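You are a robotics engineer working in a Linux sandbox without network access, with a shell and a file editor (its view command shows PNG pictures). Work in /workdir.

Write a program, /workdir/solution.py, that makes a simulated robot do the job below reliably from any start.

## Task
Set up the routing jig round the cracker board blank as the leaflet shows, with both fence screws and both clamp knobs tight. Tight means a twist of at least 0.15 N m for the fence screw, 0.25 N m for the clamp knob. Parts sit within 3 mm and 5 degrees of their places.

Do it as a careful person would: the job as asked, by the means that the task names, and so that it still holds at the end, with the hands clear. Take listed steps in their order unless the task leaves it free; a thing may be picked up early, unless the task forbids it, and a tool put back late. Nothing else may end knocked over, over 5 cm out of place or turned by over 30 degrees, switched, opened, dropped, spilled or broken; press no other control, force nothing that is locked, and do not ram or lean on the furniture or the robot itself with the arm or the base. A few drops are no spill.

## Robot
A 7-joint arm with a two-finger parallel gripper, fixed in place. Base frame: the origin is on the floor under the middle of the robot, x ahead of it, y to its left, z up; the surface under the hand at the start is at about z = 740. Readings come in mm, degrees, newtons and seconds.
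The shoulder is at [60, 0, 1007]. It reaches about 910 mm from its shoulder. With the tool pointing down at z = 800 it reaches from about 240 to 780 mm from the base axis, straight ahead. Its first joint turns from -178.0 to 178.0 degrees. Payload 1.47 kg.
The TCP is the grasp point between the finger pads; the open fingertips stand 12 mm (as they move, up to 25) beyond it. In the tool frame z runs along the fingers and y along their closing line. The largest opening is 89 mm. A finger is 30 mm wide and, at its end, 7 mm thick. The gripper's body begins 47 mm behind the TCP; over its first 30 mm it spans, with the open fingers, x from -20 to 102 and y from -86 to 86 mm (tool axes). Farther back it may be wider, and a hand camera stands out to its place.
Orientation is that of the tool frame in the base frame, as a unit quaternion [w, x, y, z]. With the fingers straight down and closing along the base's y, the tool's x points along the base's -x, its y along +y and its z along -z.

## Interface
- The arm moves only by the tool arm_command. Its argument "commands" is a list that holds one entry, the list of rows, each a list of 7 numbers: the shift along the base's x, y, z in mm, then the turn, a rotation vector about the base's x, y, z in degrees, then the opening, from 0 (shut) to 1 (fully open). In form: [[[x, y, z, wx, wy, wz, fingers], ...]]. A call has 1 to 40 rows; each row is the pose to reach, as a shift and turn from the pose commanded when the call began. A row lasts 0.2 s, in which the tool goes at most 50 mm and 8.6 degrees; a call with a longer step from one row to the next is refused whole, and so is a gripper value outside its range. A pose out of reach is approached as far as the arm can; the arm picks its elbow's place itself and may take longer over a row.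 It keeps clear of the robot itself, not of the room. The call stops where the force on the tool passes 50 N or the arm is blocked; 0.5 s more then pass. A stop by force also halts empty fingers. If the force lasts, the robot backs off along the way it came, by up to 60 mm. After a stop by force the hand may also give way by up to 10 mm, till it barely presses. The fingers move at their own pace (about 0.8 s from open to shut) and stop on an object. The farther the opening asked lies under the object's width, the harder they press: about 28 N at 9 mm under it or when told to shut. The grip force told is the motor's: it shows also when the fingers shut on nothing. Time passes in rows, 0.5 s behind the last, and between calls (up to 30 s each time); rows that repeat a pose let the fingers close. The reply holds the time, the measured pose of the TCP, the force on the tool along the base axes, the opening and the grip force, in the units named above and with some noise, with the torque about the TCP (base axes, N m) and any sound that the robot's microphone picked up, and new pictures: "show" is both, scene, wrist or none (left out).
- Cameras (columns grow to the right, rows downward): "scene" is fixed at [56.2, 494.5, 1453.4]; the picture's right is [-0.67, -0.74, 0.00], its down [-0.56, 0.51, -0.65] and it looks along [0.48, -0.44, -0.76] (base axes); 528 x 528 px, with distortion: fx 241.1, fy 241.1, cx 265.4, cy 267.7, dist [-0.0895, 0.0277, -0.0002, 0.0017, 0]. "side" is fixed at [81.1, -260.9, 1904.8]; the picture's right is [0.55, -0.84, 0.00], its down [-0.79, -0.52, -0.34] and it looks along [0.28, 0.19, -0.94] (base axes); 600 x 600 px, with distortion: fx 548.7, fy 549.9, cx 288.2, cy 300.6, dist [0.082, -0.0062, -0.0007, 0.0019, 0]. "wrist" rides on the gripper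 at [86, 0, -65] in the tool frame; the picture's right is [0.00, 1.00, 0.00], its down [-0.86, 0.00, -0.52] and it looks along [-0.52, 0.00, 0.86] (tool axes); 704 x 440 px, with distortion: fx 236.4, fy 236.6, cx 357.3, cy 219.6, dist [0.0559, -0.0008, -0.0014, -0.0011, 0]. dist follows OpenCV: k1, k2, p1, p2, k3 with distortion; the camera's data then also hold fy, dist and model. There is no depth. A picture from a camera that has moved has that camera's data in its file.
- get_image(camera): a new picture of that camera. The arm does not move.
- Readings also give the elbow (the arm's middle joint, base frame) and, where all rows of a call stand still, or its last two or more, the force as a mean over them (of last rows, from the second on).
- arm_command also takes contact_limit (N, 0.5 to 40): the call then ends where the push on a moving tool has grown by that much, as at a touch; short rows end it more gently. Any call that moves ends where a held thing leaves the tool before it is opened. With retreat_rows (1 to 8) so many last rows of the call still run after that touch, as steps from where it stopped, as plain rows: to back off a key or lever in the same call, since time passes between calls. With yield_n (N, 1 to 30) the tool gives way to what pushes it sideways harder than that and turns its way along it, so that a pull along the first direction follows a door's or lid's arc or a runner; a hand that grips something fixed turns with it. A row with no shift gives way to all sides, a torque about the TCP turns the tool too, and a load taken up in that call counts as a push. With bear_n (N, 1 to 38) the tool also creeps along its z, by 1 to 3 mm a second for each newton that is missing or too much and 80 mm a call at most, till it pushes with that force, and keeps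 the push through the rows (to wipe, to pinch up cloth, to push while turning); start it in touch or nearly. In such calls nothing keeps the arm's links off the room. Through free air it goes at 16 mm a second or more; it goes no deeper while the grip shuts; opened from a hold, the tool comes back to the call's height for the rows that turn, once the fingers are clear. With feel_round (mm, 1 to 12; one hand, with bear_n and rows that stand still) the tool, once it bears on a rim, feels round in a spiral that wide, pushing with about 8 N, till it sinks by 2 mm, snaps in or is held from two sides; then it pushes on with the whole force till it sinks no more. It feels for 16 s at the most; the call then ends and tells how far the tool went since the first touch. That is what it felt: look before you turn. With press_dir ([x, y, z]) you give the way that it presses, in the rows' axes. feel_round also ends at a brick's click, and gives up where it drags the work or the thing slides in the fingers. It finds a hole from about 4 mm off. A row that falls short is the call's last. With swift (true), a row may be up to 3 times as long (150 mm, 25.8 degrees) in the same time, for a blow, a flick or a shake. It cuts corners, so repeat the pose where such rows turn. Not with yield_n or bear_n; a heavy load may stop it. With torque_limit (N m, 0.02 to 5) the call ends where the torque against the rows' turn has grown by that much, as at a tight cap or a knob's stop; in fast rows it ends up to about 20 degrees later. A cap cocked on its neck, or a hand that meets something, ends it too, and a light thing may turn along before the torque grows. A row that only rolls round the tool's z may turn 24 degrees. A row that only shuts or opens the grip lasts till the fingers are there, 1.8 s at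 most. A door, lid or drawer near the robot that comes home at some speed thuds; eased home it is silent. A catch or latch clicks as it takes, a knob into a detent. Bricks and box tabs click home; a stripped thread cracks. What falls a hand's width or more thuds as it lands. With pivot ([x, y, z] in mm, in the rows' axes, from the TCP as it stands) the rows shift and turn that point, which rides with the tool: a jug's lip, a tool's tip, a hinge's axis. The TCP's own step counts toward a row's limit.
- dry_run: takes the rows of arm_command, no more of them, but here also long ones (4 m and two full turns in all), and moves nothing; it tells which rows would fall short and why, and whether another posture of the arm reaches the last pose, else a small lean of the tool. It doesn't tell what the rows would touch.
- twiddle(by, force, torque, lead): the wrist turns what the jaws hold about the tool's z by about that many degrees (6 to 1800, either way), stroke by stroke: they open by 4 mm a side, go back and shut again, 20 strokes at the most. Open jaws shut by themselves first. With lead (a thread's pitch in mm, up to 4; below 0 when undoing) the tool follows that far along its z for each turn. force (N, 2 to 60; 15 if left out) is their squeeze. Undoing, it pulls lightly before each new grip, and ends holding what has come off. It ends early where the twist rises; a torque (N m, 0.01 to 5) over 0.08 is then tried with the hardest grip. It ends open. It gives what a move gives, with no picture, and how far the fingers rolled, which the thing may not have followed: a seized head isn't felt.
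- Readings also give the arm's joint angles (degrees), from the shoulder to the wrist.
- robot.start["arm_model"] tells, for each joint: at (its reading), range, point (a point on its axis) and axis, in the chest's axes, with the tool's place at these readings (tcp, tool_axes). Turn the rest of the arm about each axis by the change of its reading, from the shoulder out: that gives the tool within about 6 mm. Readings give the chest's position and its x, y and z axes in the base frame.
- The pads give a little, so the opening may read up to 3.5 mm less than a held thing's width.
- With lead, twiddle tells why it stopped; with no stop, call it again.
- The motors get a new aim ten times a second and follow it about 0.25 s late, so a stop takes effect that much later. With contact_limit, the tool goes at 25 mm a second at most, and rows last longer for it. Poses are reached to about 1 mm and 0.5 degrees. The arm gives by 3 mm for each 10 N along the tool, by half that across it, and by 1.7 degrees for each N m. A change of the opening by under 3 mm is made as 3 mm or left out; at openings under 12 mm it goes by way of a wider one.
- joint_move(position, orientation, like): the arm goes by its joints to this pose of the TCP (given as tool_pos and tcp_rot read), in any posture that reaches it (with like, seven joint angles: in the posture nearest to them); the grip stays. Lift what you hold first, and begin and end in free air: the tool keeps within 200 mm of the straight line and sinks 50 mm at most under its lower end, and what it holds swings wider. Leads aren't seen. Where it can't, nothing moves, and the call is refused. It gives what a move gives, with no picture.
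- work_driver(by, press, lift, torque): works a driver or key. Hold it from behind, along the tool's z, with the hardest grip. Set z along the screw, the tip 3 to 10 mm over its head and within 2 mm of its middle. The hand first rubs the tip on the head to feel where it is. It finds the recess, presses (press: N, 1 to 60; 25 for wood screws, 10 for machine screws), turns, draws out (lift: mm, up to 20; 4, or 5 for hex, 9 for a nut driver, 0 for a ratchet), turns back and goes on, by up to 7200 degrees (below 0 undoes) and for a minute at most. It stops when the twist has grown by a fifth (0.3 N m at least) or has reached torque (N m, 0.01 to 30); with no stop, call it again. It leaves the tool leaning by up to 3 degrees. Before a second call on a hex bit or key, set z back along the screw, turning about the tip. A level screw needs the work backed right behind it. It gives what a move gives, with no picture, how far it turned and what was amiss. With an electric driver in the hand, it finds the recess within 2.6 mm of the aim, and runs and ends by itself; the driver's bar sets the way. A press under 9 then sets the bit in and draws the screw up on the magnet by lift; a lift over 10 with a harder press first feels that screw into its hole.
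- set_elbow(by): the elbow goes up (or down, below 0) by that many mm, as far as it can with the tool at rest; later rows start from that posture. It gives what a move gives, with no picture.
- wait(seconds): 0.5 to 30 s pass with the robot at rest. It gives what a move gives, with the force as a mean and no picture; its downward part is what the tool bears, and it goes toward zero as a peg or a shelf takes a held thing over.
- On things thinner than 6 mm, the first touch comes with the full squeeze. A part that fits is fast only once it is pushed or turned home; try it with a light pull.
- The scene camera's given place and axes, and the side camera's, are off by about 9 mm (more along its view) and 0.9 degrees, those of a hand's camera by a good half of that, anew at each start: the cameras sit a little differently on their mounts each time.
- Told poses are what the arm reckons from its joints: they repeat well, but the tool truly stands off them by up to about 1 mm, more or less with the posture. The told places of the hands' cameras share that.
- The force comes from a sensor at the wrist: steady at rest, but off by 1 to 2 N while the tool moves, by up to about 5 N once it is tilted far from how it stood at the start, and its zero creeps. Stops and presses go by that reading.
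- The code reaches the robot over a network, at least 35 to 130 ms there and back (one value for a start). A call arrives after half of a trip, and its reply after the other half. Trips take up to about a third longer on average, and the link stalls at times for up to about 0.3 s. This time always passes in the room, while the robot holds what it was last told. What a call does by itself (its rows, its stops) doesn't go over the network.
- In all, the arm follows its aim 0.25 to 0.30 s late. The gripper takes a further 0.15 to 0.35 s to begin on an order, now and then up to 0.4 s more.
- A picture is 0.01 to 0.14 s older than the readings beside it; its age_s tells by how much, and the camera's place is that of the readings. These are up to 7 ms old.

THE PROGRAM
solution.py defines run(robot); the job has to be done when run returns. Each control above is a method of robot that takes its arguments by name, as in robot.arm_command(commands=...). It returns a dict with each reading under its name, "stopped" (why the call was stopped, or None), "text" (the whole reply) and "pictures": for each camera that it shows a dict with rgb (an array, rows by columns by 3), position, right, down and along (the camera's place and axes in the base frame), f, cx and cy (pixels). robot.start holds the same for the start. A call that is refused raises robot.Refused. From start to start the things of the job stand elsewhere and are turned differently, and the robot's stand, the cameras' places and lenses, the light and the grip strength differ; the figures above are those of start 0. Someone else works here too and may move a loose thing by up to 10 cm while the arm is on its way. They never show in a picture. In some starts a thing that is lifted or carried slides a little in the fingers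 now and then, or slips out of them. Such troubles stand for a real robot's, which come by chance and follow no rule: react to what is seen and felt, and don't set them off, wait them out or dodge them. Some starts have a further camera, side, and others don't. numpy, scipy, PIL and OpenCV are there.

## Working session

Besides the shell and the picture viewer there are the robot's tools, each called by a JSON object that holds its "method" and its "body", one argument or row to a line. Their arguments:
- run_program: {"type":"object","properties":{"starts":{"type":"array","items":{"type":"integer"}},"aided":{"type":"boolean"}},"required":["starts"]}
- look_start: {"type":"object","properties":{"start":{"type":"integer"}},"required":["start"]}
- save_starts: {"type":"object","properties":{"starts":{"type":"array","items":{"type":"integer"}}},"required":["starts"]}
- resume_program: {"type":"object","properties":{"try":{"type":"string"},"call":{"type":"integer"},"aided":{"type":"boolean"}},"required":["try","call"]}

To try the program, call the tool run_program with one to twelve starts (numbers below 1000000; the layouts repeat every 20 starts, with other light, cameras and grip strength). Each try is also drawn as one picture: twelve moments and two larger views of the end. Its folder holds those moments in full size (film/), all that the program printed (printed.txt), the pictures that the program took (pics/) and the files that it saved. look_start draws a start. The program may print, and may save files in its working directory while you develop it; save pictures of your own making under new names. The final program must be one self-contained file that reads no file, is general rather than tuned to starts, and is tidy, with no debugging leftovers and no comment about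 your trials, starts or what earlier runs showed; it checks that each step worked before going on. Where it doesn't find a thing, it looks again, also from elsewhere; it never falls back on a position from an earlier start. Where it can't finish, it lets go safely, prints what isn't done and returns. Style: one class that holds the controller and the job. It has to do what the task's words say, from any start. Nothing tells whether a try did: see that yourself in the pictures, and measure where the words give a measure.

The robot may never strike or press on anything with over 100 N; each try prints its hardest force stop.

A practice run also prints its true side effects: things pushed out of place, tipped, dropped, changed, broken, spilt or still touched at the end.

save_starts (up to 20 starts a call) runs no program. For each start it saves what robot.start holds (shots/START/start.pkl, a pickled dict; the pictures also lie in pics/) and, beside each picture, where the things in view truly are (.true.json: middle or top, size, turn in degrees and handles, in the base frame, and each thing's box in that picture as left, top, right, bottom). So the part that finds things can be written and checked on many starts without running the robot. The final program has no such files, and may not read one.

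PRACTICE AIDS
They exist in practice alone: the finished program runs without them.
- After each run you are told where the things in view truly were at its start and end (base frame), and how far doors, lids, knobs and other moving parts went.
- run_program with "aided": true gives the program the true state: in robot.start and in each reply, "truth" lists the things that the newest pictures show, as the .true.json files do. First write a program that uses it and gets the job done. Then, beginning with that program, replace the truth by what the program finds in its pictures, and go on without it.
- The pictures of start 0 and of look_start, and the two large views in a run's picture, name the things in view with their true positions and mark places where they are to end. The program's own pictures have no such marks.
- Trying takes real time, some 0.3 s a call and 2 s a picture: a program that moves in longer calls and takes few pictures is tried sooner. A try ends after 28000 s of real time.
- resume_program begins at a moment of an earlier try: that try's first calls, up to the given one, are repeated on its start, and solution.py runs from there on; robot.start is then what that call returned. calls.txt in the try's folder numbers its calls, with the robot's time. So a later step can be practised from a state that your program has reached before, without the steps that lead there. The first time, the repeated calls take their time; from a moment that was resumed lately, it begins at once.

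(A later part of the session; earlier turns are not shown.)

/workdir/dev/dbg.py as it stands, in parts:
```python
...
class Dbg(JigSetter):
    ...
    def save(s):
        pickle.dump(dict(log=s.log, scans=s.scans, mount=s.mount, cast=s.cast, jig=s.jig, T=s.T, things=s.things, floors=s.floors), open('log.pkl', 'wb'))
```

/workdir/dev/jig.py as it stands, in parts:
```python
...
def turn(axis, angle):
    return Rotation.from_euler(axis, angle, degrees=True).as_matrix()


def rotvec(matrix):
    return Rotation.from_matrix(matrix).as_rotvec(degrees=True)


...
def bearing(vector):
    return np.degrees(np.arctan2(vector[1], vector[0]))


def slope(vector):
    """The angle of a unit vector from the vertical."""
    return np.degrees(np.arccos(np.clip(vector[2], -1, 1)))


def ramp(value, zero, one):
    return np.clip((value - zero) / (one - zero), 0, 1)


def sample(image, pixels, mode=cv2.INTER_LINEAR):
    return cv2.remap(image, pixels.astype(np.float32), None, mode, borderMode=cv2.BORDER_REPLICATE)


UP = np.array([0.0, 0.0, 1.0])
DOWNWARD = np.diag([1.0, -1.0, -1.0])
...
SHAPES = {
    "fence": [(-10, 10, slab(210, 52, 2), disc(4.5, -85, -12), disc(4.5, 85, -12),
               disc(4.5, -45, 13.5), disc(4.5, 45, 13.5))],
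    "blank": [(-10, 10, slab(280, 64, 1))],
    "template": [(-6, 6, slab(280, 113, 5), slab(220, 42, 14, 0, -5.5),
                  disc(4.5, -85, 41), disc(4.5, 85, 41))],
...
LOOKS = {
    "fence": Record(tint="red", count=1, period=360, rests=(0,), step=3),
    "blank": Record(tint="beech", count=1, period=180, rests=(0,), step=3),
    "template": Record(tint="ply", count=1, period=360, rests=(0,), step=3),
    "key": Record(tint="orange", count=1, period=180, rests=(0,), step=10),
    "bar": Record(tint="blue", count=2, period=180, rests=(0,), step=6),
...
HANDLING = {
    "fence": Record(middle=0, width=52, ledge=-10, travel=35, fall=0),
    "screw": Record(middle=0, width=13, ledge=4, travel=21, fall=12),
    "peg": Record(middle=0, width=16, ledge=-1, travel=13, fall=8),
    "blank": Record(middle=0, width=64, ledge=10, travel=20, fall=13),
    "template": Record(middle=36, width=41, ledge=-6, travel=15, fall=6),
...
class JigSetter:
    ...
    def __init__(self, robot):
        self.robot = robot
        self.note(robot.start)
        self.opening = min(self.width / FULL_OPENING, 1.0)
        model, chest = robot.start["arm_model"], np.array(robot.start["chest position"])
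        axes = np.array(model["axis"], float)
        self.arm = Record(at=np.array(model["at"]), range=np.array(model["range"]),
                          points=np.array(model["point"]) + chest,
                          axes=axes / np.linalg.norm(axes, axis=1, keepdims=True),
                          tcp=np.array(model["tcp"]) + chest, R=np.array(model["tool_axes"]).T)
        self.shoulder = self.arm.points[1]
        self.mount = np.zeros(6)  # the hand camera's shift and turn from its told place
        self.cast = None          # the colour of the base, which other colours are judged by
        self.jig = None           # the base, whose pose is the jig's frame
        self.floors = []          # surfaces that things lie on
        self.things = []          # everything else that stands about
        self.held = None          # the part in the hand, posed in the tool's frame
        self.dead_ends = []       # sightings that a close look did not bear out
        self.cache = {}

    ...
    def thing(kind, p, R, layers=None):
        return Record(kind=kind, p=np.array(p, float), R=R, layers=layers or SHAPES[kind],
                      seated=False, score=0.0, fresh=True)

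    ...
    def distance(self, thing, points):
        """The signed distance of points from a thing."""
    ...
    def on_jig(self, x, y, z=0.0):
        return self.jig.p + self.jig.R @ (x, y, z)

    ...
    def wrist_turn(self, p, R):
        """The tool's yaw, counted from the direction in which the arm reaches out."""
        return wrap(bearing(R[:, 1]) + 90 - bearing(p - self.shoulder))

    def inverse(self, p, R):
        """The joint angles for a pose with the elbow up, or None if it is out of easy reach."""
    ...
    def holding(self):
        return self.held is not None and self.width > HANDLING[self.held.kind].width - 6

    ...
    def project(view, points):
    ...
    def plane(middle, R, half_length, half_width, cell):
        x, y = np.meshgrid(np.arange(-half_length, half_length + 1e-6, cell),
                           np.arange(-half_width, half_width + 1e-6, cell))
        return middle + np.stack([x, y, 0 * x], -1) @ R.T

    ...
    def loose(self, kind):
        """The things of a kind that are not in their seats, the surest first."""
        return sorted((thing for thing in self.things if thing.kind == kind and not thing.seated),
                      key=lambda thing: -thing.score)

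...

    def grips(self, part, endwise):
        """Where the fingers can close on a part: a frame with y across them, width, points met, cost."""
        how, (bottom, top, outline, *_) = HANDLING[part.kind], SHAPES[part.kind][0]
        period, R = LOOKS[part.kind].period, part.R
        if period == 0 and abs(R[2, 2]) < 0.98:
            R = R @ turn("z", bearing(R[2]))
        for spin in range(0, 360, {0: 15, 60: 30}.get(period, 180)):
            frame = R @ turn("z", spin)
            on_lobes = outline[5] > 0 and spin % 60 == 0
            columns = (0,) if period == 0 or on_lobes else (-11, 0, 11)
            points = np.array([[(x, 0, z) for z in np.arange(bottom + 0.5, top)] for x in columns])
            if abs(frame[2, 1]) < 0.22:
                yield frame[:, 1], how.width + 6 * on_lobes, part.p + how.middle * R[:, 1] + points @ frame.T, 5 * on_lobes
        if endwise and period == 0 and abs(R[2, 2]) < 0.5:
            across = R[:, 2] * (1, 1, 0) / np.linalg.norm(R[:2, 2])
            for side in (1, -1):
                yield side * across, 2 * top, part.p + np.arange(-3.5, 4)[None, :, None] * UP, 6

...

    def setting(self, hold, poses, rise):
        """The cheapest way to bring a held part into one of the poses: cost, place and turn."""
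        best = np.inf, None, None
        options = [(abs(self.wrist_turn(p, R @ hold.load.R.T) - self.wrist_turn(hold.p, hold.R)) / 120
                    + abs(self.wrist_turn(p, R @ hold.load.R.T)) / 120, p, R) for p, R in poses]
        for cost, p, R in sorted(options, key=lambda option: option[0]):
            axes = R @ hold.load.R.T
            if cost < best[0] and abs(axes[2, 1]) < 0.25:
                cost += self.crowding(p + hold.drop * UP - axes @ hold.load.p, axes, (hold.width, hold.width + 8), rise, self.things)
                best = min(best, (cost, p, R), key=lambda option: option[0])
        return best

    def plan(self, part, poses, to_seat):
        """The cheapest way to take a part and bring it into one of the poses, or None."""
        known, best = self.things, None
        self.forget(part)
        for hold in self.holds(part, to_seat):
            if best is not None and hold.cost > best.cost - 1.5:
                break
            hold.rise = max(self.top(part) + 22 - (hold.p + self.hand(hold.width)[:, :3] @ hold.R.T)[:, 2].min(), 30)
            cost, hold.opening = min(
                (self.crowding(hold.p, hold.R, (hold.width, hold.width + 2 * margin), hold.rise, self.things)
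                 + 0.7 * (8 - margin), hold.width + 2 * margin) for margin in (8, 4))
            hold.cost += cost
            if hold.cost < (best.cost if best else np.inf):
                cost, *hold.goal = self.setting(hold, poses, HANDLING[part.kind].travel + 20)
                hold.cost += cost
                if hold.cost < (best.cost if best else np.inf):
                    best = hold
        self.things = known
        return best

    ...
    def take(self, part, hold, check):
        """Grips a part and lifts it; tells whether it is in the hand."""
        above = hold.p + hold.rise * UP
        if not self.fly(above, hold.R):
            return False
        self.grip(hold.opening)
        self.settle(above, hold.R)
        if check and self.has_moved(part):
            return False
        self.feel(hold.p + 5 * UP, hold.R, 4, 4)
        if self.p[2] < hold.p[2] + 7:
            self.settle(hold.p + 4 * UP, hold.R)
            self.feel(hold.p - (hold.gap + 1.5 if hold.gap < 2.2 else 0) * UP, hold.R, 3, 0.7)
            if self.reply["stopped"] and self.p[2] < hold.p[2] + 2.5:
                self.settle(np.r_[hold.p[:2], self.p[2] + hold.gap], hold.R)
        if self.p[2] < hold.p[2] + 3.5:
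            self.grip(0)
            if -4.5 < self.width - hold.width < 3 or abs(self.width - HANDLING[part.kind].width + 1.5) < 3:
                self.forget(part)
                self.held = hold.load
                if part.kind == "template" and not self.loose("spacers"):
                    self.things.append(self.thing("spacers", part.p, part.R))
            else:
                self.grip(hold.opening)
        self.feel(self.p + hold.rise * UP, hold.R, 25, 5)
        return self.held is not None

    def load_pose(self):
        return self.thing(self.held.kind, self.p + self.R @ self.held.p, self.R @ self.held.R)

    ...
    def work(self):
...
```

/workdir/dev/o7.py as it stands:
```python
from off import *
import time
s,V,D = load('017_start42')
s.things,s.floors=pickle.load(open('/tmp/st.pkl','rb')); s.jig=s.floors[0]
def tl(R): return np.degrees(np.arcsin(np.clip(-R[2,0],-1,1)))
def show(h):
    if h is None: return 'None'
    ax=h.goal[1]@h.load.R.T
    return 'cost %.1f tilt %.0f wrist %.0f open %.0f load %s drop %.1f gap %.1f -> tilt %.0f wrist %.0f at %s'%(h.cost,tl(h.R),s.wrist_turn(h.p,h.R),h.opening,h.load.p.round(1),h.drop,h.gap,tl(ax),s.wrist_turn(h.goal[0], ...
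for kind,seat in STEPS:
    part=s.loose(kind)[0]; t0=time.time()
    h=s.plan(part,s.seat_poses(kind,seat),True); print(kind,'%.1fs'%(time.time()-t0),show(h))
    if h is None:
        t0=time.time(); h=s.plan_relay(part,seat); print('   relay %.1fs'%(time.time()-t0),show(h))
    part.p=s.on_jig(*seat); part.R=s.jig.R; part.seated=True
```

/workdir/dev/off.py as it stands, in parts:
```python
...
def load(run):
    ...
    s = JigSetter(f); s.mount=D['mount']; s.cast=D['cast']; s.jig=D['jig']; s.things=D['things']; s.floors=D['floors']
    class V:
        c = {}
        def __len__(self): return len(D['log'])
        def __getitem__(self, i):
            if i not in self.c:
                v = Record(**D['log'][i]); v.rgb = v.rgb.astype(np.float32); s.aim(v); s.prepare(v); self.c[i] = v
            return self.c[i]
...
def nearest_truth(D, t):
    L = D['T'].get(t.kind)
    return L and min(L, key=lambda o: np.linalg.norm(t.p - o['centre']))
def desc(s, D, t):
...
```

```bash
cd /workdir/dev; cat > o9.py <<'EOF'
from off import *
import re
# plan view of screws etc. in the jig frame for all layouts
txt=open('../all_truth.txt').read().split('== ')[1:]
for blk in txt:
    L=blk.split('\n'); rows=[]
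    for l in L[1:]:
        m=re.match(r'\s+(.*?) (\[.*?\]) (\[.*?\]) (\S+) (\S+)',l)
        if m: rows.append((m[1].split()[-1],np.array(eval(m[2])),float(m[4]),float(m[5])))
    b=[r for r in rows if r[0]=='base'][0]; J=turn('z',b[2])
    if J[:,1]@b[1]<0: J=J@turn('z',180)
    f=lambda r:'(%d,%d,%d|t%d)'%(*(J.T@(r[1]-b[1]))[:2],r[1][2],r[3])
    print(L[0].split()[0],'S',*[f(r) for r in rows if r[0]=='screw'],'odd',*[r[0]+f(r) for r in rows if r[0] in('peg','post','knob','bar','fence','blank','template') and r[3]>0])
s,V,D = load('017_start42')
G=s.plane(s.on_jig(400,-60,-6),s.jig.R,190,170,0.4)
v=V[12]; im=sample(v.rgb,s.project(v,G))[::-1]
save('/tmp/a.png',np.clip(im,0,255).astype(np.uint8))
EOF
python o9.py
```

```text
0 S (542,-72,754|t83) odd
1 S (499,-50,754|t83) (528,-38,754|t83) odd
2 S (480,-174,754|t83) (547,-148,751|t110) odd knob(323,-205,756|t55)
3 S (445,-131,754|t83) (529,-112,754|t83) odd post(316,-124,760|t90)
4 S (542,-164,754|t83) (523,-3,754|t83) odd post(227,-125,751|t90)
5 S (449,81,754|t83) (529,-154,766|t0) odd fence(-183,-185,755|t3)
6 S (490,-29,754|t83) (508,3,754|t83) odd knob(560,-149,756|t55)
7 S (503,-58,754|t83) (533,-48,754|t83) odd
8 S (469,93,754|t83) (509,-181,754|t82) odd
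9 S (464,71,754|t83) (512,-16,754|t83) odd fence(-193,-183,756|t3)
10 S (475,-132,754|t83) (515,-160,766|t0) odd
11 S (461,-183,754|t83) (443,83,754|t83) odd peg(184,-173,748|t90)
12 S (518,-125,754|t83) (495,-39,754|t83) odd
13 S (509,-177,754|t83) (538,-144,754|t83) odd
14 S (454,-160,766|t0) (496,-126,754|t83) odd
15 S (436,-177,754|t83) (491,-144,754|t83) odd fence(-227,-152,758|t4)
16 S (520,-90,754|t83) (450,-134,754|t83) odd
17 S (489,-153,754|t83) (528,-19,754|t83) odd
18 S (467,102,754|t83) (486,-120,754|t83) odd knob(427,-159,762|t2)
19 S (469,80,754|t83) (436,-167,754|t83) odd
```

View /tmp/a.png

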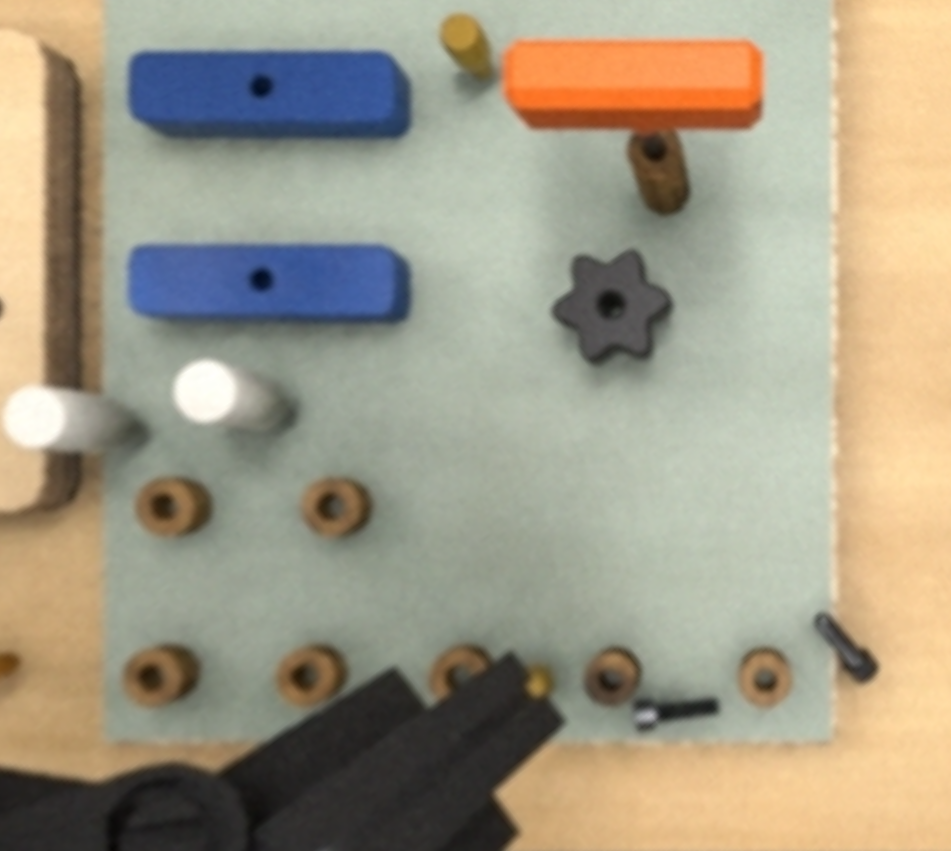

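```bash
cd /workdir/dev; python - <<'EOF'
s=open('jig.py').read()
def rep(a,b,n=1):
    global s
    assert s.count(a)>=1,(a,s.count(a)); s=s.replace(a,b)
a=s.index('    def grips(self'); b=s.index('    def setting(self')
s=s[:a]+'''    def grips(self, part, to_seat):
        """Where the fingers can close on a part: their line, the width, the points met, the cost."""
        how, layers = HANDLING[part.kind], SHAPES[part.kind]
        period, R = LOOKS[part.kind].period, part.R
        lying = period == 0 and abs(R[2, 2]) < 0.98
        if lying:
            R = R @ turn("z", bearing(R[2]))
        for spin in range(0, 360, {0: 15, 60: 30}.get(period, 180)):
            frame = R @ turn("z", spin)
            if abs(frame[2, 1]) > 0.2:
                continue
            on_lobes = period == 60 and spin % 60 == 0
            columns = (0,) if period == 0 or on_lobes else (-11, 0, 11)
            for index, (bottom, top, outline, *_) in enumerate(layers[:1 + (lying and not to_seat)]):
                points = np.array([[(x, 0, z) for z in np.arange(bottom + 0.5, top)] for x in columns])
                yield (frame[:, 1], 2 * outline[2] if index else how.width + 6 * on_lobes,
                       part.p + how.middle * R[:, 1] + points @ frame.T, 5 * (on_lobes or index))
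        if lying and not to_seat and abs(R[2, 2]) < 0.4:
            for side in (1, -1):
                across = side * R[:, 2] * (1, 1, 0) / np.linalg.norm(R[:2, 2])
                yield across, 2 * layers[0][1] + 1, part.p + np.arange(-3.5, 4)[None, :, None] * UP, 8

    def hold_at(self, part, R, width, points, to_seat):
        """The best place for the tool, turned to R, to grip these points of a part; or None."""
        how, tip, middle = HANDLING[part.kind], self.tip(width), points.mean((0, 1))
        x, z = np.meshgrid(np.arange(-14, 15, 2.0), tip - np.arange(-3, 22, 0.75))
        offsets = np.c_[x.ravel(), 0 * x.ravel(), z.ravel()]
        inside = (points - middle) @ R + offsets[:, None, None]
        depth = np.minimum(15 - abs(inside[..., 0]), tip - inside[..., 2])
        hold = (ramp(depth, 0, 4) * (inside[..., 2] > tip - 26)).sum(2).mean(1)
        rim = [(x, tip) for x in (-15, -7.5, 0, 7.5, 15)] + [(x, tip - back) for x in (-15, 15) for back in (7, 14)]
        shut, wide = ((middle - offsets @ R.T)[:, None]
                      + np.array([(x, side * y, z) for x, z in rim for side in (1, -1)]) @ R.T
                      for y in (width / 2, width / 2 + 11))
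        drop = np.maximum(how.ledge + 1.2 - ((shut - part.p) @ part.R[:, 2]).min(1), 0) * to_seat
        good = (hold > 3.2) & (drop <= how.fall)
        if not good.any():
            return None
        offsets, hold, drop, tips = offsets[good], hold[good], drop[good], np.hstack([shut[good], wide[good]])

        def clearance(things):
            near = [thing for thing in things if self.distance(thing, middle) < width / 2 + 45]
            return np.min([np.full(len(tips), 20.0)] + [self.distance(thing, tips).min(1) for thing in near], 0)

        gap, room = clearance(self.floors), clearance(self.things)
        costs = 1.5 * np.maximum(min(0.85 * points.shape[1], 17 if to_seat else 9) - hold, 0) + 0.4 * drop
        costs += 0.12 * abs(offsets[:, 0]) + 0.02 * (tip - offsets[:, 2]) + 0.3 * np.maximum(3 - gap, 0)
        costs[(gap < 0.8) | (room < 0.8) | (clearance([part]) < -1.3)] = np.inf
        best = (costs + 0.8 * np.maximum(7 - room, 0)).argmin()
        if np.isinf(costs[best]):
            return None
        p = middle - R @ offsets[best]
        return Record(p=p, R=R, width=width, load=self.thing(part.kind, (part.p - p) @ R, R.T @ part.R),
                      drop=drop[best], gap=gap[best], cost=costs[best])

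    def holds(self, part, to_seat):
        """Poses of the tool that grip a part well, each as deep as is useful; the best first."""
        options = []
        for across, width, points, cost in self.grips(part, to_seat):
            ahead = np.cross(across, UP) / np.linalg.norm(across[:2])
            level = np.column_stack([ahead, across, np.cross(ahead, across)])
            for tilt in (0, -10, 10, -20, 20, -30, 30, -38, -45, -50, -55, -59, -63):
                R = level @ turn("y", tilt) @ DOWNWARD
                seated = part.R.T @ R
                if to_seat and (slope(-seated[:, 2]) > 64 or seated[2, 0] < -0.6):
                    continue
                hold = self.inverse(part.p - 20 * R[:, 2], R) is not None and self.hold_at(part, R, width, points, to_seat)
                if hold:
                    hold.cost += cost + abs(tilt) / 12 + abs(self.wrist_turn(hold.p, R)) / 120
                    options.append(hold)
        return sorted(options, key=lambda option: option.cost)

    def crowding(self, p, R, widths, rise, part=None):
        """The cost of the room round a pose and above it; infinite if the hand cannot go there."""
        if self.room(p, R, widths[0], self.floors) < 0.2 or any(self.inverse(p + lift * UP, R) is None for lift in (0, rise)):
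            return np.inf
        room = self.room(p, R, widths[0], self.things)
        for lift in np.linspace(0, rise, 4):
            if room > 0.5:
                room = min(room, self.room(p + lift * UP, R, widths[1], self.things + [part] * (part is not None)))
        return 0.8 * max(7 - room, 0) if room > 0.5 else np.inf

'''+s[b:]
rep("(hold.width, hold.width + 8), rise, self.things)","(hold.width, hold.width + 8), rise)")
rep('''                (self.crowding(hold.p, hold.R, (hold.width, hold.width + 2 * margin), hold.rise, self.things)
                 + 0.7 * (8 - margin), hold.width + 2 * margin) for margin in (8, 4))''','''                (self.crowding(hold.p, hold.R, (hold.width, opening), hold.rise, part), opening)
                for opening in hold.width + np.array([16, 11, 7]))''')
rep("self.width > HANDLING[self.held.kind].width - 6","self.width > 0.6 * self.gripped")
rep("        self.held = None          # the part","        self.gripped = 0.0        # the opening at which the fingers closed on that part\n        self.held = None          # the part")
rep("                self.held = hold.load\n","                self.held, self.gripped = hold.load, self.width\n")
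open('jig.py','w').write(s)
EOF
python o7.py
```

```text
fence 0.1s cost 4.6 tilt -0 wrist 48 open 68 load [ 0.  -0.  14.6] drop 0.0 gap 0.9 -> tilt 0 wrist 95 at [-0. 44. 10.]
screw 0.0s None
   relay 6.9s cost 9.3 tilt -0 wrist -27 open 23 load [-6. -0. 22.] drop 0.0 gap 2.9 -> tilt -0 wrist -21 at [  0. -55.   6.]
screw 0.0s None
   relay 5.7s None
peg 5.3s cost 3.8 tilt -10 wrist 4 open 32 load [-1.1 -0.  23.9] drop 3.7 gap 10.5 -> tilt -10 wrist 79 at [-148.  -15.    1.]
peg 1.1s cost 3.1 tilt -10 wrist -40 open 32 load [-1.1 -0.  23.9] drop 3.7 gap 10.5 -> tilt -10 wrist -20 at [-90. -55.   1.]
peg 1.4s cost 3.2 tilt -0 wrist -37 open 27 load [ 2. -0. 24.] drop 1.2 gap 13.0 -> tilt 0 wrist -13 at [ 90. -56.   1.]
blank 0.2s cost 22.6 tilt -0 wrist 55 open 80 load [-0.   0.  18.2] drop 12.7 gap 6.3 -> tilt -0 wrist 96 at [ -0. -15.  10.]
template 0.3s cost 7.1 tilt -0 wrist 62 open 57 load [ -0.  -36.   17.7] drop 1.2 gap 11.5 -> tilt 0 wrist 96 at [ 0. -9. 26.]
post 2.0s cost 1.2 tilt -0 wrist 4 open 38 load [-0.  -0.  28.4] drop 0.0 gap 20.0 -> tilt -0 wrist 58 at [-210.  -15.   10.]
post 1.8s cost 1.1 tilt -0 wrist 4 open 38 load [-0.  -0.  28.4] drop 0.0 gap 15.0 -> tilt -0 wrist -48 at [210. -15.  10.]
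bar 0.2s cost 3.7 tilt -0 wrist -54 open 44 load [-0.  0. 18.] drop 0.0 gap 1.2 -> tilt -0 wrist -104 at [-176.  -15.   40.]
bar 0.2s cost 3.0 tilt -0 wrist -58 open 44 load [ 0. -0. 18.] drop 0.0 gap 1.3 -> tilt 0 wrist -66 at [176. -15.  40.]
knob 1.0s cost 3.6 tilt 10 wrist -158 open 55 load [ 1.  -0.  21.5] drop 0.0 gap 8.3 -> tilt 10 wrist -149 at [-176.  -15.   68.]
knob 0.2s cost 8.4 tilt -0 wrist -74 open 56 load [-12.9  -0.   21.4] drop 0.0 gap 6.4 -> tilt -55 wrist -66 at [176. -15.  68.]
```

```bash
cd /workdir/dev; cat > dbg.py <<'EOF'


import pickle, time, traceback
np.set_printoptions(suppress=True, precision=1, linewidth=200)
def tl(R): return np.degrees(np.arcsin(np.clip(-R[2, 0], -1, 1)))
class Count:
    def __init__(s, robot): s.r = robot; s.n = 0; s.start = robot.start; s.Refused = robot.Refused
    def __getattr__(s, k):
        def f(**a):
            s.n += 1
            return getattr(s.r, k)(**a)
        return f
class Dbg(JigSetter):
    def __init__(s, robot):
        s.T = {}; s.log = []; s.t0 = time.time(); s.scans = []; s.now = []; s.gauges = []; s.ev = open('ev.txt', 'w', buffering=1); s.plans = []
        s.stats = []
        super().__init__(Count(robot))
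    def say(s, *a): print('#%d %ds' % (s.robot.n, s.reply.get('clock', 0)), *a, file=s.ev)
    def J(s, p): return (s.jig.R.T @ (p - s.jig.p)).round(1)
    def note(s, r):
        if r.get('truth') and r.get('pictures'): s.now = r['truth']
        super().note(r)
        if r.get('stopped') and 'touch' not in r['stopped'] and 'contact' not in r['stopped']: s.say('   STOP', r['stopped'], s.force)
        if 'twid' in r.get('text', '') or 'rolled' in r.get('text', ''): s.say('   TW', ' | '.join(l for l in r['text'].split('\n') if 'roll' in l or 'stop' in l or 'sound' in l), s.J(s.p), 'j7', s.joints[6])
        elif 'sound' in r.get('text', ''): s.say('   SOUND', [l for l in r['text'].split('\n') if 'sound' in l])
        return r
    def snap(s):
        v = super().snap(); v.n = len(s.log)
        s.log.append({k: x for k, x in vars(v).items() if k not in ('tints', 'smooth', 'open', 'rgb')})
        s.log[-1]['truth'] = s.reply.get('truth')
        return v
    def state(s): return pickle.dumps((s.things, s.floors))
    def scan(s, views, middle, span, kinds):
        s.scans.append(([v.n for v in views], middle, span, list(kinds), s.state()))
        super().scan(views, middle, span, kinds)
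        if span[0] > 100: s.say('  scan', len(s.scans) - 1, s.J(middle), span, ' '.join('%s:%s' % (k, ','.join('%.2f' % t.score for t in s.loose(k))) for k in kinds))
    def err(s, t, back=3):
        L = [o for v in s.log[-back:] for o in v['truth'] or [] if o['name'].split()[-1] == t.kind]
        if not L: return ''
        b = min(L, key=lambda o: np.linalg.norm(t.p - o['centre']))
        return 'err %s t%s' % ((t.p - b['centre']).round(1), b['tilt'])
    def d(s, t, back=3): return 'None' if t is None else '%s %.2f %s t%.0f y%.1f %s' % (t.kind, t.score, s.J(t.p), slope(t.R[:, 2]), bearing(s.jig.R.T @ t.R[:, 0]), s.err(t, back))
    def inspect(s, part):
        k = len(s.scans); r = super().inspect(part)
        s.say(' inspect', k, s.d(r) if r else 'NONE for ' + s.d(part)); return r
    def move(s, part, h, to_seat, check):
        ax = h.goal[1] @ h.load.R.T
        s.say(' %s cost %.1f tilt %.0f wr %.0f open %.0f/%.0f load %s drop %.1f gap %.1f -> tilt %.0f wr %.0f %s' % ('SEAT' if to_seat else 'RELAY', h.cost, tl(h.R), s.wrist_turn(h.p, h.R), h.opening, h.width, h.load.p, h.drop, h.gap, tl(ax), s.wrist_turn(h.goal[0], ax), '' if to_seat else s.J(h.goal[0])))
        s.stats.append(part.kind[:2] + ('' if to_seat else '>'))
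        return super().move(part, h, to_seat, check)
    def plan_relay(s, part, seat):
        s.plans.append((part, seat, s.state())); r = super().plan_relay(part, seat)
        if r is None: s.say(' NO PLAN', len(s.plans) - 1); s.stats.append('noplan')
        return r
    def has_moved(s, part):
        r = super().has_moved(part)
        if r: s.say('  MOVED?', len(s.log) - 1, s.err(part, 1)); s.stats.append('moved')
        return r
    def take(s, part, hold, check):
        s.hold = hold; r = super().take(part, hold, check)
        if not r: s.say('  take FAILED'); s.stats.append('notaken')
        return r
    def grip(s, w):
        super().grip(w)
        if w == 0 and getattr(s, 'hold', None) is not None and np.linalg.norm(s.p - s.hold.p) < 8:
            s.say('  gripped %.1f off %s F %s' % (s.width, (s.p - s.hold.p), s.force))
    def fly(s, p, R):
        r = super().fly(p, R)
        if not r and s.jig is not None: s.say('   fly failed', s.J(p))
        return r
    def carry(s, p, R):
        r = super().carry(p, R)
        if not r: s.say('  carry FAILED', s.J(s.p), s.J(p), s.width)
        return r
    def gauge(s):
        a = s.load_pose(); s.gauges.append((len(s.log), a, s.state())); super().gauge(); b = s.load_pose()
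        s.say('  gauge', len(s.gauges) - 1, 'shift', s.jig.R.T @ (b.p - a.p), 'turn', s.jig.R.T @ rotvec(b.R @ a.R.T), s.err(b, 1), 'j3 %.0f' % s.joints[2])
    def insert(s, goal, drop):
        s.goal = goal; s.probes = []; r = super().insert(goal, drop)
        s.say('  insert', r, ' '.join(s.probes)); s.stats.append(str(len(s.probes)) if r else 'NOTIN'); s.goal = None
        return r
    def push(s, rest):
        r = super().push(rest)
        if getattr(s, 'goal', None) is not None and s.held is not None and np.ndim(rest):
            s.probes.append(('%s%s' % (s.jig.R.T @ (s.load_pose().p - s.goal[0]), (s.jig.R.T @ r).round())).replace('. ', ' ').replace('.]', ']').replace('  ', ' ').replace('[ ', '['))
        return r
    def recover(s, kind):
        s.say('  LOST', kind, s.J(s.p)); s.stats.append('LOST'); return super().recover(kind)
    def put_aside(s):
        s.say('  put aside'); return super().put_aside()
    def fit(s, kind, seat):
        s.say('==', kind, seat, '%ds real' % (time.time() - s.t0)); return super().fit(kind, seat)
    def tighten(s, part, seat):
        r = super().tighten(part, seat); s.say('  tight', r); s.stats.append('T' if r else 'NOTTIGHT'); return r
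    def save(s):
        pickle.dump(dict(log=s.log, scans=s.scans, mount=s.mount, cast=s.cast, jig=s.jig, things=s.things, floors=s.floors, gauges=s.gauges, plans=s.plans,
                         start={k: v for k, v in s.robot.start.items() if k != 'pictures'}), open('log.pkl', 'wb'))


def run(robot):
    s = Dbg(robot)
    try:
        s.work()
    except Exception:
        traceback.print_exc(file=s.ev); print(traceback.format_exc()[-600:])
    finally:
        s.save(); s.say('END %ds real' % (time.time() - s.t0), ' '.join(s.stats))
EOF
cat > mk.sh <<'EOF'
#!/bin/sh
cd /workdir; cat dev/jig.py dev/dbg.py > solution.py; python -m py_compile solution.py
EOF
chmod +x mk.sh; ./mk.sh; python - <<'EOF'
s=open('/workdir/dev/off.py').read()
s=s.replace("v = Record(**D['log'][i]); v.rgb = v.rgb.astype(np.float32);","v = Record(**D['log'][i]); v.rgb = (v.rgb if 'rgb' in D['log'][i] else cv2.imread(files[i])[..., ::-1]).astype(np.float32);")
s=s.replace("    class V:\n","    import glob; files = sorted(glob.glob(f'/workdir/runs/{run}/pics/*_wrist.png'), key=lambda f: int(f.split('/')[-1].split('_')[0]))[1:]\n    class V:\n")
s=s.replace("""    L = D['T'].get(t.kind)
""","""    L = D['T'].get(t.kind) if 'T' in D else [o for v in D['log'] for o in v['truth'] or [] if o['name'].split()[-1] == t.kind]
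""")
open('/workdir/dev/off.py','w').write(s)
EOF
```

```text
(no output)
```

{"method": "run_program", "body": {
  "starts": [0,42,43],
  "aided": true
}}

```text
start 0: the program ran to its end; ended at 3395 s after 2194 calls; force stops 0; side effects: none; picture: runs/018_start0/film.png
truly, at the start (base frame, mm): routing jig base middle [460.0, 5.0, 783.0], turned -90.0 degrees; drilled fence middle [349.0, 361.0, 759.0], turned -103.0 degrees; stop peg middle [584.0, -222.0, 754.0], turned 113.0 degrees; stop peg middle [275.0, -275.0, 763.0], turned -126.0 degrees; stop peg middle [542.0, -413.0, 763.0], turned -47.0 degrees; cracker board blank middle [473.0, 424.0, 759.0], turned -95.0 degrees; trough template middle [599.0, 414.0, 767.0], turned -95.0 degrees; heel post middle [304.0, -374.0, 772.0], turned -99.0 degrees; hold-down bar middle [450.0, -338.0, 757.0], turned 86.0 degrees; heel post middle [396.0, -307.0, 772.0], turned 55.0 degrees; hold-down bar middle [530.0, -315.0, 757.0], turned -90.0 degrees; fence screw middle [388.0, -537.0, 754.0], turned -117.0 degrees; clamp knob middle [381.0, -397.0, 762.0], turned 13.0 degrees; clamp knob middle [419.0, -479.0, 762.0], turned 23.0 degrees; orange tee hex key middle [495.0, -470.0, 797.0], turned -90.0 degrees; second routing jig parts board middle [435.0, -390.0, 764.0], turned -90.0 degrees
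truly, at the end (base frame, mm): routing jig base middle [460.0, 5.0, 783.0], turned -90.0 degrees; drilled fence middle [504.0, 5.0, 770.0], turned -90.0 degrees; stop peg middle [275.0, -275.0, 763.0], turned -126.0 degrees; stop peg middle [542.0, -413.0, 763.0], turned -47.0 degrees; cracker board blank middle [473.0, 424.0, 759.0], turned -95.0 degrees; trough template middle [599.0, 414.0, 767.0], turned -95.0 degrees; heel post middle [304.0, -374.0, 772.0], turned -99.0 degrees; hold-down bar middle [450.0, -338.0, 757.0], turned 86.0 degrees; heel post middle [396.0, -307.0, 772.0], turned 55.0 degrees; hold-down bar middle [530.0, -315.0, 757.0], turned -90.0 degrees; fence screw middle [524.0, -57.0, 789.0], turned -156.0 degrees; fence screw middle [517.0, -40.0, 771.0], turned 96.0 degrees; clamp knob middle [381.0, -397.0, 762.0], turned 13.0 degrees; clamp knob middle [420.0, -479.0, 762.0], turned 23.0 degrees; leaflet middle [674.0, 26.0, 873.0], turned -88.0 degrees
Stopped: the screw did not go into its place. Not done: screw, screw, peg, peg, peg, blank, template, post, post, bar, bar, knob, knob.

start 42: the program ran to its end; ended at 932 s after 308 calls; force stops 0; side effects: none; picture: runs/018_start42/film.png
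truly, at the start (base frame, mm): routing jig base middle [463.0, 329.0, 783.0], turned -45.0 degrees; drilled fence middle [64.0, 501.0, 759.0], turned -42.0 degrees; stop peg middle [493.0, 75.0, 754.0], turned 28.0 degrees; stop peg middle [806.0, 105.0, 763.0], turned -135.0 degrees; stop peg middle [651.0, -86.0, 763.0], turned 23.0 degrees; cracker board blank middle [130.0, 574.0, 759.0], turned -42.0 degrees; trough template middle [215.0, 667.0, 767.0], turned -42.0 degrees; heel post middle [651.0, 67.0, 772.0], turned 172.0 degrees; hold-down bar middle [686.0, 99.0, 757.0], turned -45.0 degrees; heel post middle [602.0, 103.0, 772.0], turned -50.0 degrees; hold-down bar middle [739.0, 152.0, 757.0], turned -45.0 degrees; fence screw middle [679.0, -134.0, 754.0], turned -104.0 degrees; fence screw middle [745.0, -163.0, 751.0], turned -82.0 degrees; clamp knob middle [546.0, -45.0, 756.0], turned 145.0 degrees; clamp knob middle [774.0, -6.0, 762.0], turned -159.0 degrees; second routing jig parts board middle [725.0, 32.0, 764.0], turned -45.0 degrees
truly, at the end (base frame, mm): routing jig base middle [463.0, 329.0, 783.0], turned -45.0 degrees; drilled fence middle [494.0, 360.0, 770.0], turned -45.0 degrees; stop peg middle [493.0, 75.0, 754.0], turned 28.0 degrees; stop peg middle [806.0, 105.0, 763.0], turned -135.0 degrees; stop peg middle [651.0, -86.0, 763.0], turned 23.0 degrees; cracker board blank middle [130.0, 574.0, 759.0], turned -42.0 degrees; trough template middle [215.0, 667.0, 767.0], turned -42.0 degrees; heel post middle [651.0, 67.0, 772.0], turned 172.0 degrees; hold-down bar middle [686.0, 99.0, 757.0], turned -45.0 degrees; heel post middle [602.0, 103.0, 772.0], turned -50.0 degrees; hold-down bar middle [739.0, 152.0,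 757.0], turned -45.0 degrees; fence screw middle [535.0, 337.0, 771.0], turned -40.0 degrees; fence screw middle [745.0, -163.0, 751.0], turned -83.0 degrees; clamp knob middle [546.0, -45.0, 756.0], turned 145.0 degrees; clamp knob middle [774.0, -6.0, 762.0], turned -159.0 degrees; leaflet middle [641.0, 496.0, 873.0], turned -42.0 degrees
Stopped: the screw did not go into its place. Not done: screw, screw, peg, peg, peg, blank, template, post, post, bar, bar, knob, knob.

start 43: the program ran to its end; ended at 3710 s after 2605 calls; force stops 0; side effects: none; picture: runs/018_start43/film.png
truly, at the start (base frame, mm): routing jig base middle [463.0, 329.0, 783.0], turned -45.0 degrees; drilled fence middle [76.0, 551.0, 759.0], turned -48.0 degrees; stop peg middle [461.0, 89.0, 754.0], turned -8.0 degrees; stop peg middle [750.0, 50.0, 763.0], turned 76.0 degrees; stop peg middle [612.0, -62.0, 763.0], turned -108.0 degrees; cracker board blank middle [149.0, 616.0, 759.0], turned -48.0 degrees; trough template middle [243.0, 701.0, 767.0], turned -48.0 degrees; heel post middle [599.0, 17.0, 760.0], turned -84.0 degrees; hold-down bar middle [695.0, 102.0, 757.0], turned -46.0 degrees; heel post middle [607.0, 95.0, 772.0], turned 176.0 degrees; hold-down bar middle [749.0, 154.0, 757.0], turned -46.0 degrees; fence screw middle [685.0, -79.0, 754.0], turned -134.0 degrees; fence screw middle [758.0, -125.0, 754.0], turned -36.0 degrees; clamp knob middle [707.0, -26.0, 762.0], turned -46.0 degrees; clamp knob middle [788.0, -81.0, 762.0], turned 160.0 degrees; first routing jig parts board middle [167.0, 632.0, 750.0], turned -48.0 degrees
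truly, at the end (base frame, mm): routing jig base middle [463.0, 329.0, 783.0], turned -45.0 degrees; drilled fence middle [494.0, 360.0, 770.0], turned -45.0 degrees; stop peg middle [461.0, 89.0, 754.0], turned -8.0 degrees; stop peg middle [750.0, 50.0, 763.0], turned 76.0 degrees; stop peg middle [612.0, -62.0, 763.0], turned -108.0 degrees; cracker board blank middle [149.0, 616.0, 759.0], turned -48.0 degrees; trough template middle [243.0, 701.0, 767.0], turned -48.0 degrees; heel post middle [599.0, 17.0, 760.0], turned -84.0 degrees; hold-down bar middle [695.0, 102.0, 757.0], turned -46.0 degrees; heel post middle [607.0, 95.0, 772.0], turned 176.0 degrees; hold-down bar middle [749.0, 154.0, 757.0], turned -46.0 degrees; fence screw middle [535.0, 337.0, 776.0], turned 156.0 degrees; fence screw middle [524.0, 331.0, 792.0], turned 122.0 degrees; clamp knob middle [707.0, -26.0, 762.0], turned -46.0 degrees; clamp knob middle [788.0, -81.0, 762.0], turned 160.0 degrees; leaflet middle [687.0, 536.0, 873.0], turned -55.0 degrees
Stopped: no loose screw was found. Not done: screw, screw, peg, peg, peg, blank, template, post, post, bar, bar, knob, knob.
```

```bash
cd /workdir/runs; cut -c1-420 018_start42/ev.txt | head -40; echo; cut -c1-330 018_start0/ev.txt | head -50; tail -1 018_start0/ev.txt
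```

```text
#37 60s   scan 0 [ 0. 10.  0.] (600, 250) fence:0.80 blank:0.78 template:0.57 key:0.69 bar:0.73,0.72 knob:0.76,0.49 post:0.55,0.52 peg:0.78,0.58,0.57 screw:0.59,0.48 socket:0.76,0.76,0.76,0.75,0.74,0.73,0.54
#37 60s == fence (0, 43.5, 10) 106s real
#44 104s  inspect 1 fence 0.72 [-404.6 -161.4   -2. ] t0 y2.8 err [-0.3  1.1 -2.1] t0
#44 104s  SEAT cost 4.5 tilt -0 wr 48 open 68/52 load [-0.  -0.  14.6] drop 0.0 gap 1.4 -> tilt -0 wr 95 
#52 118s   gripped 51.9 off [ 0.5  0.7 -0.1] F [ 0.4 -0.5  3.6]
#59 130s   gauge 0 shift [-0.   0.2  0. ] turn [ 0.3  0.  -0. ] err [ 0.8  1.1 -1.4] t0 j3 -14
#73 151s   insert True [-0.3 -0.5 30.9][-0 0 0] [-0.3 -0.5 30.9][-0 0 0] [-0.7 -0.2 -0.6][-1 0 1]
#82 165s  inspect 2 fence 0.78 [-0.4 43.3  9. ] t0 y-0.1 err [ 0.   0.5 -2. ] t0
#82 165s == screw (45, 57, 11) 219s real
#89 179s  inspect 3 screw 0.72 [ 480.5 -174.2   -5.4] t83 y-128.8 err [ 0.5  0.3 -0.5] t83
#89 179s  RELAY cost 8.8 tilt -0 wr -27 open 23/7 load [-6. -0. 22.] drop 0.0 gap 2.9 -> tilt 0 wr -39 [ -0.  -55.    5.6]
#103 210s   gripped 12.5 off [-0.7 -0.1  0.2] F [-0.2 -0.9  1.4]
#107 221s    STOP stopped in row 12: the force on the tool changed by as much as was asked; the commanded pose now lies on the row's line, as far along as the tool got [-0.4 -0.4  0.8]
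#117 238s  inspect 4 screw 0.64 [  0.1 -54.    4.8] t81 y-108.4 err [ 0.4  0.4 -1.3] t83
#117 238s  SEAT cost 16.8 tilt -50 wr -41 open 29/13 load [-3.3 -0.  33.1] drop 7.6 gap 1.1 -> tilt 31 wr -40 
#130 260s    STOP stopped in row 10: the force on the tool changed by as much as was asked; the commanded pose now lies on the row's line, as far along as the tool got [-0.2  0.3  0.6]
#135 266s   gripped 12.8 off [ 0.4 -0.3  1. ] F [0.  0.1 0.4]
#142 276s   gauge 1 shift [-0.   0.   0.1] turn [ 0.1  0.1 -0. ] err [-0.3  0.6 -0.1] t2 j3 11
#159 297s   insert True [-0.1 -0.2 16.3][0 0 0] [-0 -0.2 16.2][-0 -0 0] [-0.2 -0.1 7.3][-0 0 1]
#168 313s  inspect 5 screw 0.49 [44.  56.8 14.9] t2 y-2.0 err [-0.1  1.5 -2.1] t0
#180 373s    TW fingers rolled: 560.0 [45.1 56.8 46.5] j7 21.4
#185 419s    TW fingers rolled: 560.0 [45.  56.4 47.1] j7 39.9
#190 467s    TW fingers rolled: 560.0 [45.8 55.6 49.4] j7 175.1
#195 530s    TW fingers rolled: 439.0 [45.  56.4 49.2] j7 41.2
#200 581s    TW fingers rolled: 560.0 [45.7 57.2 49.1] j7 172.7
#205 640s    TW fingers rolled: 560.0 [45.1 56.2 49.3] j7 139.6
#207 709s    TW fingers rolled: 421.0 [44.4 56.4 48.8] j7 46.4
#209 713s   tight False
#216 724s  inspect 6 screw 0.49 [43.2 56.6  6. ] t0 y-1.8 err [-0.8  1.9 -6.1] t0
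#216 724s == screw (45, 57, 11) 1000s real
#223 734s   scan 8 [43.2 56.6  6. ] (160, 160) screw:0.64,0.26
#223 734s  inspect 7 NONE for screw 0.42 [43.2 56.6  6. ] t0 y-1.8 err [-0.8  1.9 -6.1] t0
#230 750s  inspect 9 screw 0.66 [ 547.1 -148.4   -9.2] t111 y146.6 err [-0.3  0.4 -1.3] t110
#230 750s  NO PLAN 1
#237 766s  inspect 10 screw 0.68 [ 547.4 -148.1   -8.3] t115 y149.4 err [ 0.2  0.3 -0.4] t110
#237 766s  NO PLAN 2
#244 781s  inspect 11 screw 0.62 [ 547.  -147.9   -9. ] t112 y167.0 err [-0.   0.7 -1.1] t110
#244 781s  NO PLAN 3
#251 796s  inspect 12 screw 0.68 [ 547.2 -148.1   -8.6] t114 y142.5 err [ 0.   0.5 -0.7] t110
#251 796s  NO PLAN 4

#45 53s    fly failed [ 233.6 -146.   228.4]
#59 72s   scan 0 [ 0. 10.  0.] (600, 250) fence:0.80 blank:0.71 template:0.63 key:0.60 bar:0.77,0.76 knob:0.82,0.81 post:0.63,0.58 peg:0.79,0.76,0.66 screw:0.75,0.65 socket:0.83,0.83,0.82,0.82,0.81,0.65,0.62
#59 72s == fence (0, 43.5, 10) 117s real
#66 116s  inspect 1 fence 0.83 [-356.2 -110.6   -1.8] t0 y-12.6 err [ 0.1 -0.2 -1.9] t0
#66 116s  SEAT cost 4.3 tilt -0 wr 26 open 68/52 load [ 0.   0.  14.6] drop 0.0 gap 1.5 -> tilt -0 wr 89 
#80 137s   gripped 52.0 off [ 1.1  0.9 -1. ] F [ 1.7 -0.1  3.7]
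#87 148s   gauge 0 shift [0.8 0.3 1.2] turn [-0.1 -0.1  0.1] err [ 0.7 -0.5 -1.6] t0 j3 -18
#104 171s   insert True [-0.1 0.1 30.9][0 -0 0] [-0.1 0.1 30.9][0 -0 0] [-0.1 -0.3 -0.3][0 -1 1]
#113 185s  inspect 2 fence 0.87 [-0.1 43.7  9.8] t1 y-0.1 err [-0.1 -0.1 -1.3] t0
#113 185s == screw (45, 57, 11) 236s real
#121 198s  inspect 3 screw 0.82 [483.   70.8  -5.4] t83 y-18.4 err [ 0.6 -0.2 -0.5] t83
#121 198s  RELAY cost 22.2 tilt 20 wr 71 open 14/7 load [ 2.1 -0.  24.9] drop 0.0 gap 1.3 -> tilt 20 wr 73 [  0.  -55.    5.6]
#121 198s    fly failed [480.1  76.7  53.3]
#121 198s   take FAILED
#128 216s  inspect 4 screw 0.86 [482.8  70.9  -5.4] t83 y-10.7 err [ 0.7 -0.  -0.5] t83
#128 216s  RELAY cost 22.3 tilt 20 wr 71 open 14/7 load [ 2.1  0.  24.9] drop 0.0 gap 1.3 -> tilt 20 wr 66 [  0.  -55.    5.6]
#140 240s    STOP stopped in row 10: the force on the tool changed by as much as was asked; the commanded pose now lies on the row's line, as far along as the tool got [-0.1  0.2  0.9]
#145 246s   gripped 5.9 off [1.  0.4 1.9] F [0.8 0.3 2.3]
#150 257s    STOP stopped in row 7: the force on the tool changed by as much as was asked; the commanded pose now lies on the row's line, as far along as the tool got [ 0.   0.8 -0.2]
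#160 275s  inspect 5 screw 0.75 [  2.1 -53.9   5.6] t83 y24.9 err [ 0.3 -0.5 -0.5] t83
#160 275s  SEAT cost 18.9 tilt 30 wr -111 open 29/13 load [-2.4 -0.  30.5] drop 11.9 gap 1.8 -> tilt -53 wr -33 
#173 292s    STOP stopped in row 10: the force on the tool changed by as much as was asked; the commanded pose now lies on the row's line, as far along as the tool got [-0.8  0.2  0.8]
#178 297s   gripped 12.8 off [ 0.2 -0.2  0.5] F [-0.3  0.   0.4]
#185 308s   gauge 1 shift [-1.4 -1.2 -2.6] turn [-2.1  1.6  0. ] err [-2.1  2.  -4. ] t2 j3 21
#196 322s    STOP stopped in row 13: the force on the tool changed by as much as was asked; the commanded pose now lies on the row's line, as far along as the tool got [0.  0.5 0.1]
#203 331s    STOP stopped in row 11: the force on the tool changed by as much as was asked; the commanded pose now lies on the row's line, as far along as the tool got [-0.3  0.2  0.3]
#210 340s    STOP stopped in row 10: the force on the tool changed by as much as was asked; the commanded pose now lies on the row's line, as far along as the tool got [-0.1  0.6  0.6]
#214 344s    STOP stopped in row 4: the force on the tool changed by as much as was asked; the commanded pose now lies on the row's line, as far along as the tool got [-0.5  0.2  0.3]
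#217 347s    STOP stopped in row 4: the force on the tool changed by as much as was asked; the commanded pose now lies on the row's line, as far along as the tool got [-0.9  0.   0.2]
#220 351s    STOP stopped in row 6: the force on the tool changed by as much as was asked; the commanded pose now lies on the row's line, as far along as the tool got [-0.1  0.2  0.1]
#225 357s   insert True [0.1 0.1 18.2][0 -0 0] [-1.3 0.7 18 ][0 -0 -0] [0.7 1 18.1][-0 -0 0] [0.7 1 18.1][0 -0 0] [0.6 1.1 18.1][0 -1 0] [0.6 1.1 18.2][0 -0 0] [0.9 -0.4 17.6][0 -0 -0] [1.5 1.5 9.5][-0 -1 0]
#234 373s  inspect 6 screw 0.54 [43.4 56.8 15.7] t6 y8.9 err [ 0.   1.4 -1.4] t0
#246 431s    TW fingers rolled: 560.0 [44.9 56.7 46.4] j7 19.1
#249 474s    TW fingers rolled: 560.0 [44.9 56.5 46.3] j7 32.2
#254 535s    TW fingers rolled: 560.0 [43.5 56.9 50.2] j7 89.1
#259 603s    TW fingers rolled: 360.0 [45.6 56.6 49.1] j7 98.9
#264 677s    TW fingers rolled: 464.0 [44.5 56.1 50.2] j7 -10.7
#269 716s    TW fingers rolled: 560.0 [45.1 56.5 48.6] j7 175.3
#274 769s    STOP the twist at the wrist rose to the torque asked for [-0.3  0.4 -0.5]
#274 769s    TW fingers rolled: 363.0 | stopped: the twist at the wrist rose to the torque asked for [44.2 56.4 49.2] j7 58.1
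#276 773s   tight True
#283 784s   scan 8 [45. 57. 11.] (160, 160) screw:0.75
#283 784s  inspect 7 NONE for screw 0.42 [45. 57. 11.] t6 y8.9 err [ 0.3 -0.2 -1.1] t0
#283 784s == screw (45, 57, 11) 1106s real
#291 801s  inspect 9 screw 0.79 [542.1 -72.5  -5.4] t83 y114.8 err [ 0.4 -0.5 -0.5] t83
#291 801s  RELAY cost 3.2 tilt -0 wr -124 open 24/13 load [12.9 -0.  22.8] drop 0.0 gap 3.5 -> tilt -0 wr -117 [  0.  -55.    5.6]
#305 824s   gripped 12.8 off [0.4 0.1 0.1] F [-0.6 -0.1 -0.2]
#310 837s    STOP stopped in row 11: the force on the tool changed by as much as was asked; the commanded pose now lies on the row's line, as far along as the tool got [-0.6  0.1  0.2]
#320 852s  inspect 10 screw 0.75 [  1.7 -55.2   5.6] t83 y-155.1 err [-0.  -1.  -0.5] t83
#320 852s  SEAT cost 17.3 tilt 20 wr 61 open 29/13 load [-7.6  0.  28.6] drop 10.1 gap 1.3 -> tilt -63 wr -64 
#2194 3394s END 4444s real fe 3 sc> notaken sc> sc 8 T sc> sc NOTIN sc NOTIN sc NOTIN sc NOTIN sc NOTIN sc> sc NOTIN noplan sc notaken noplan noplan
```

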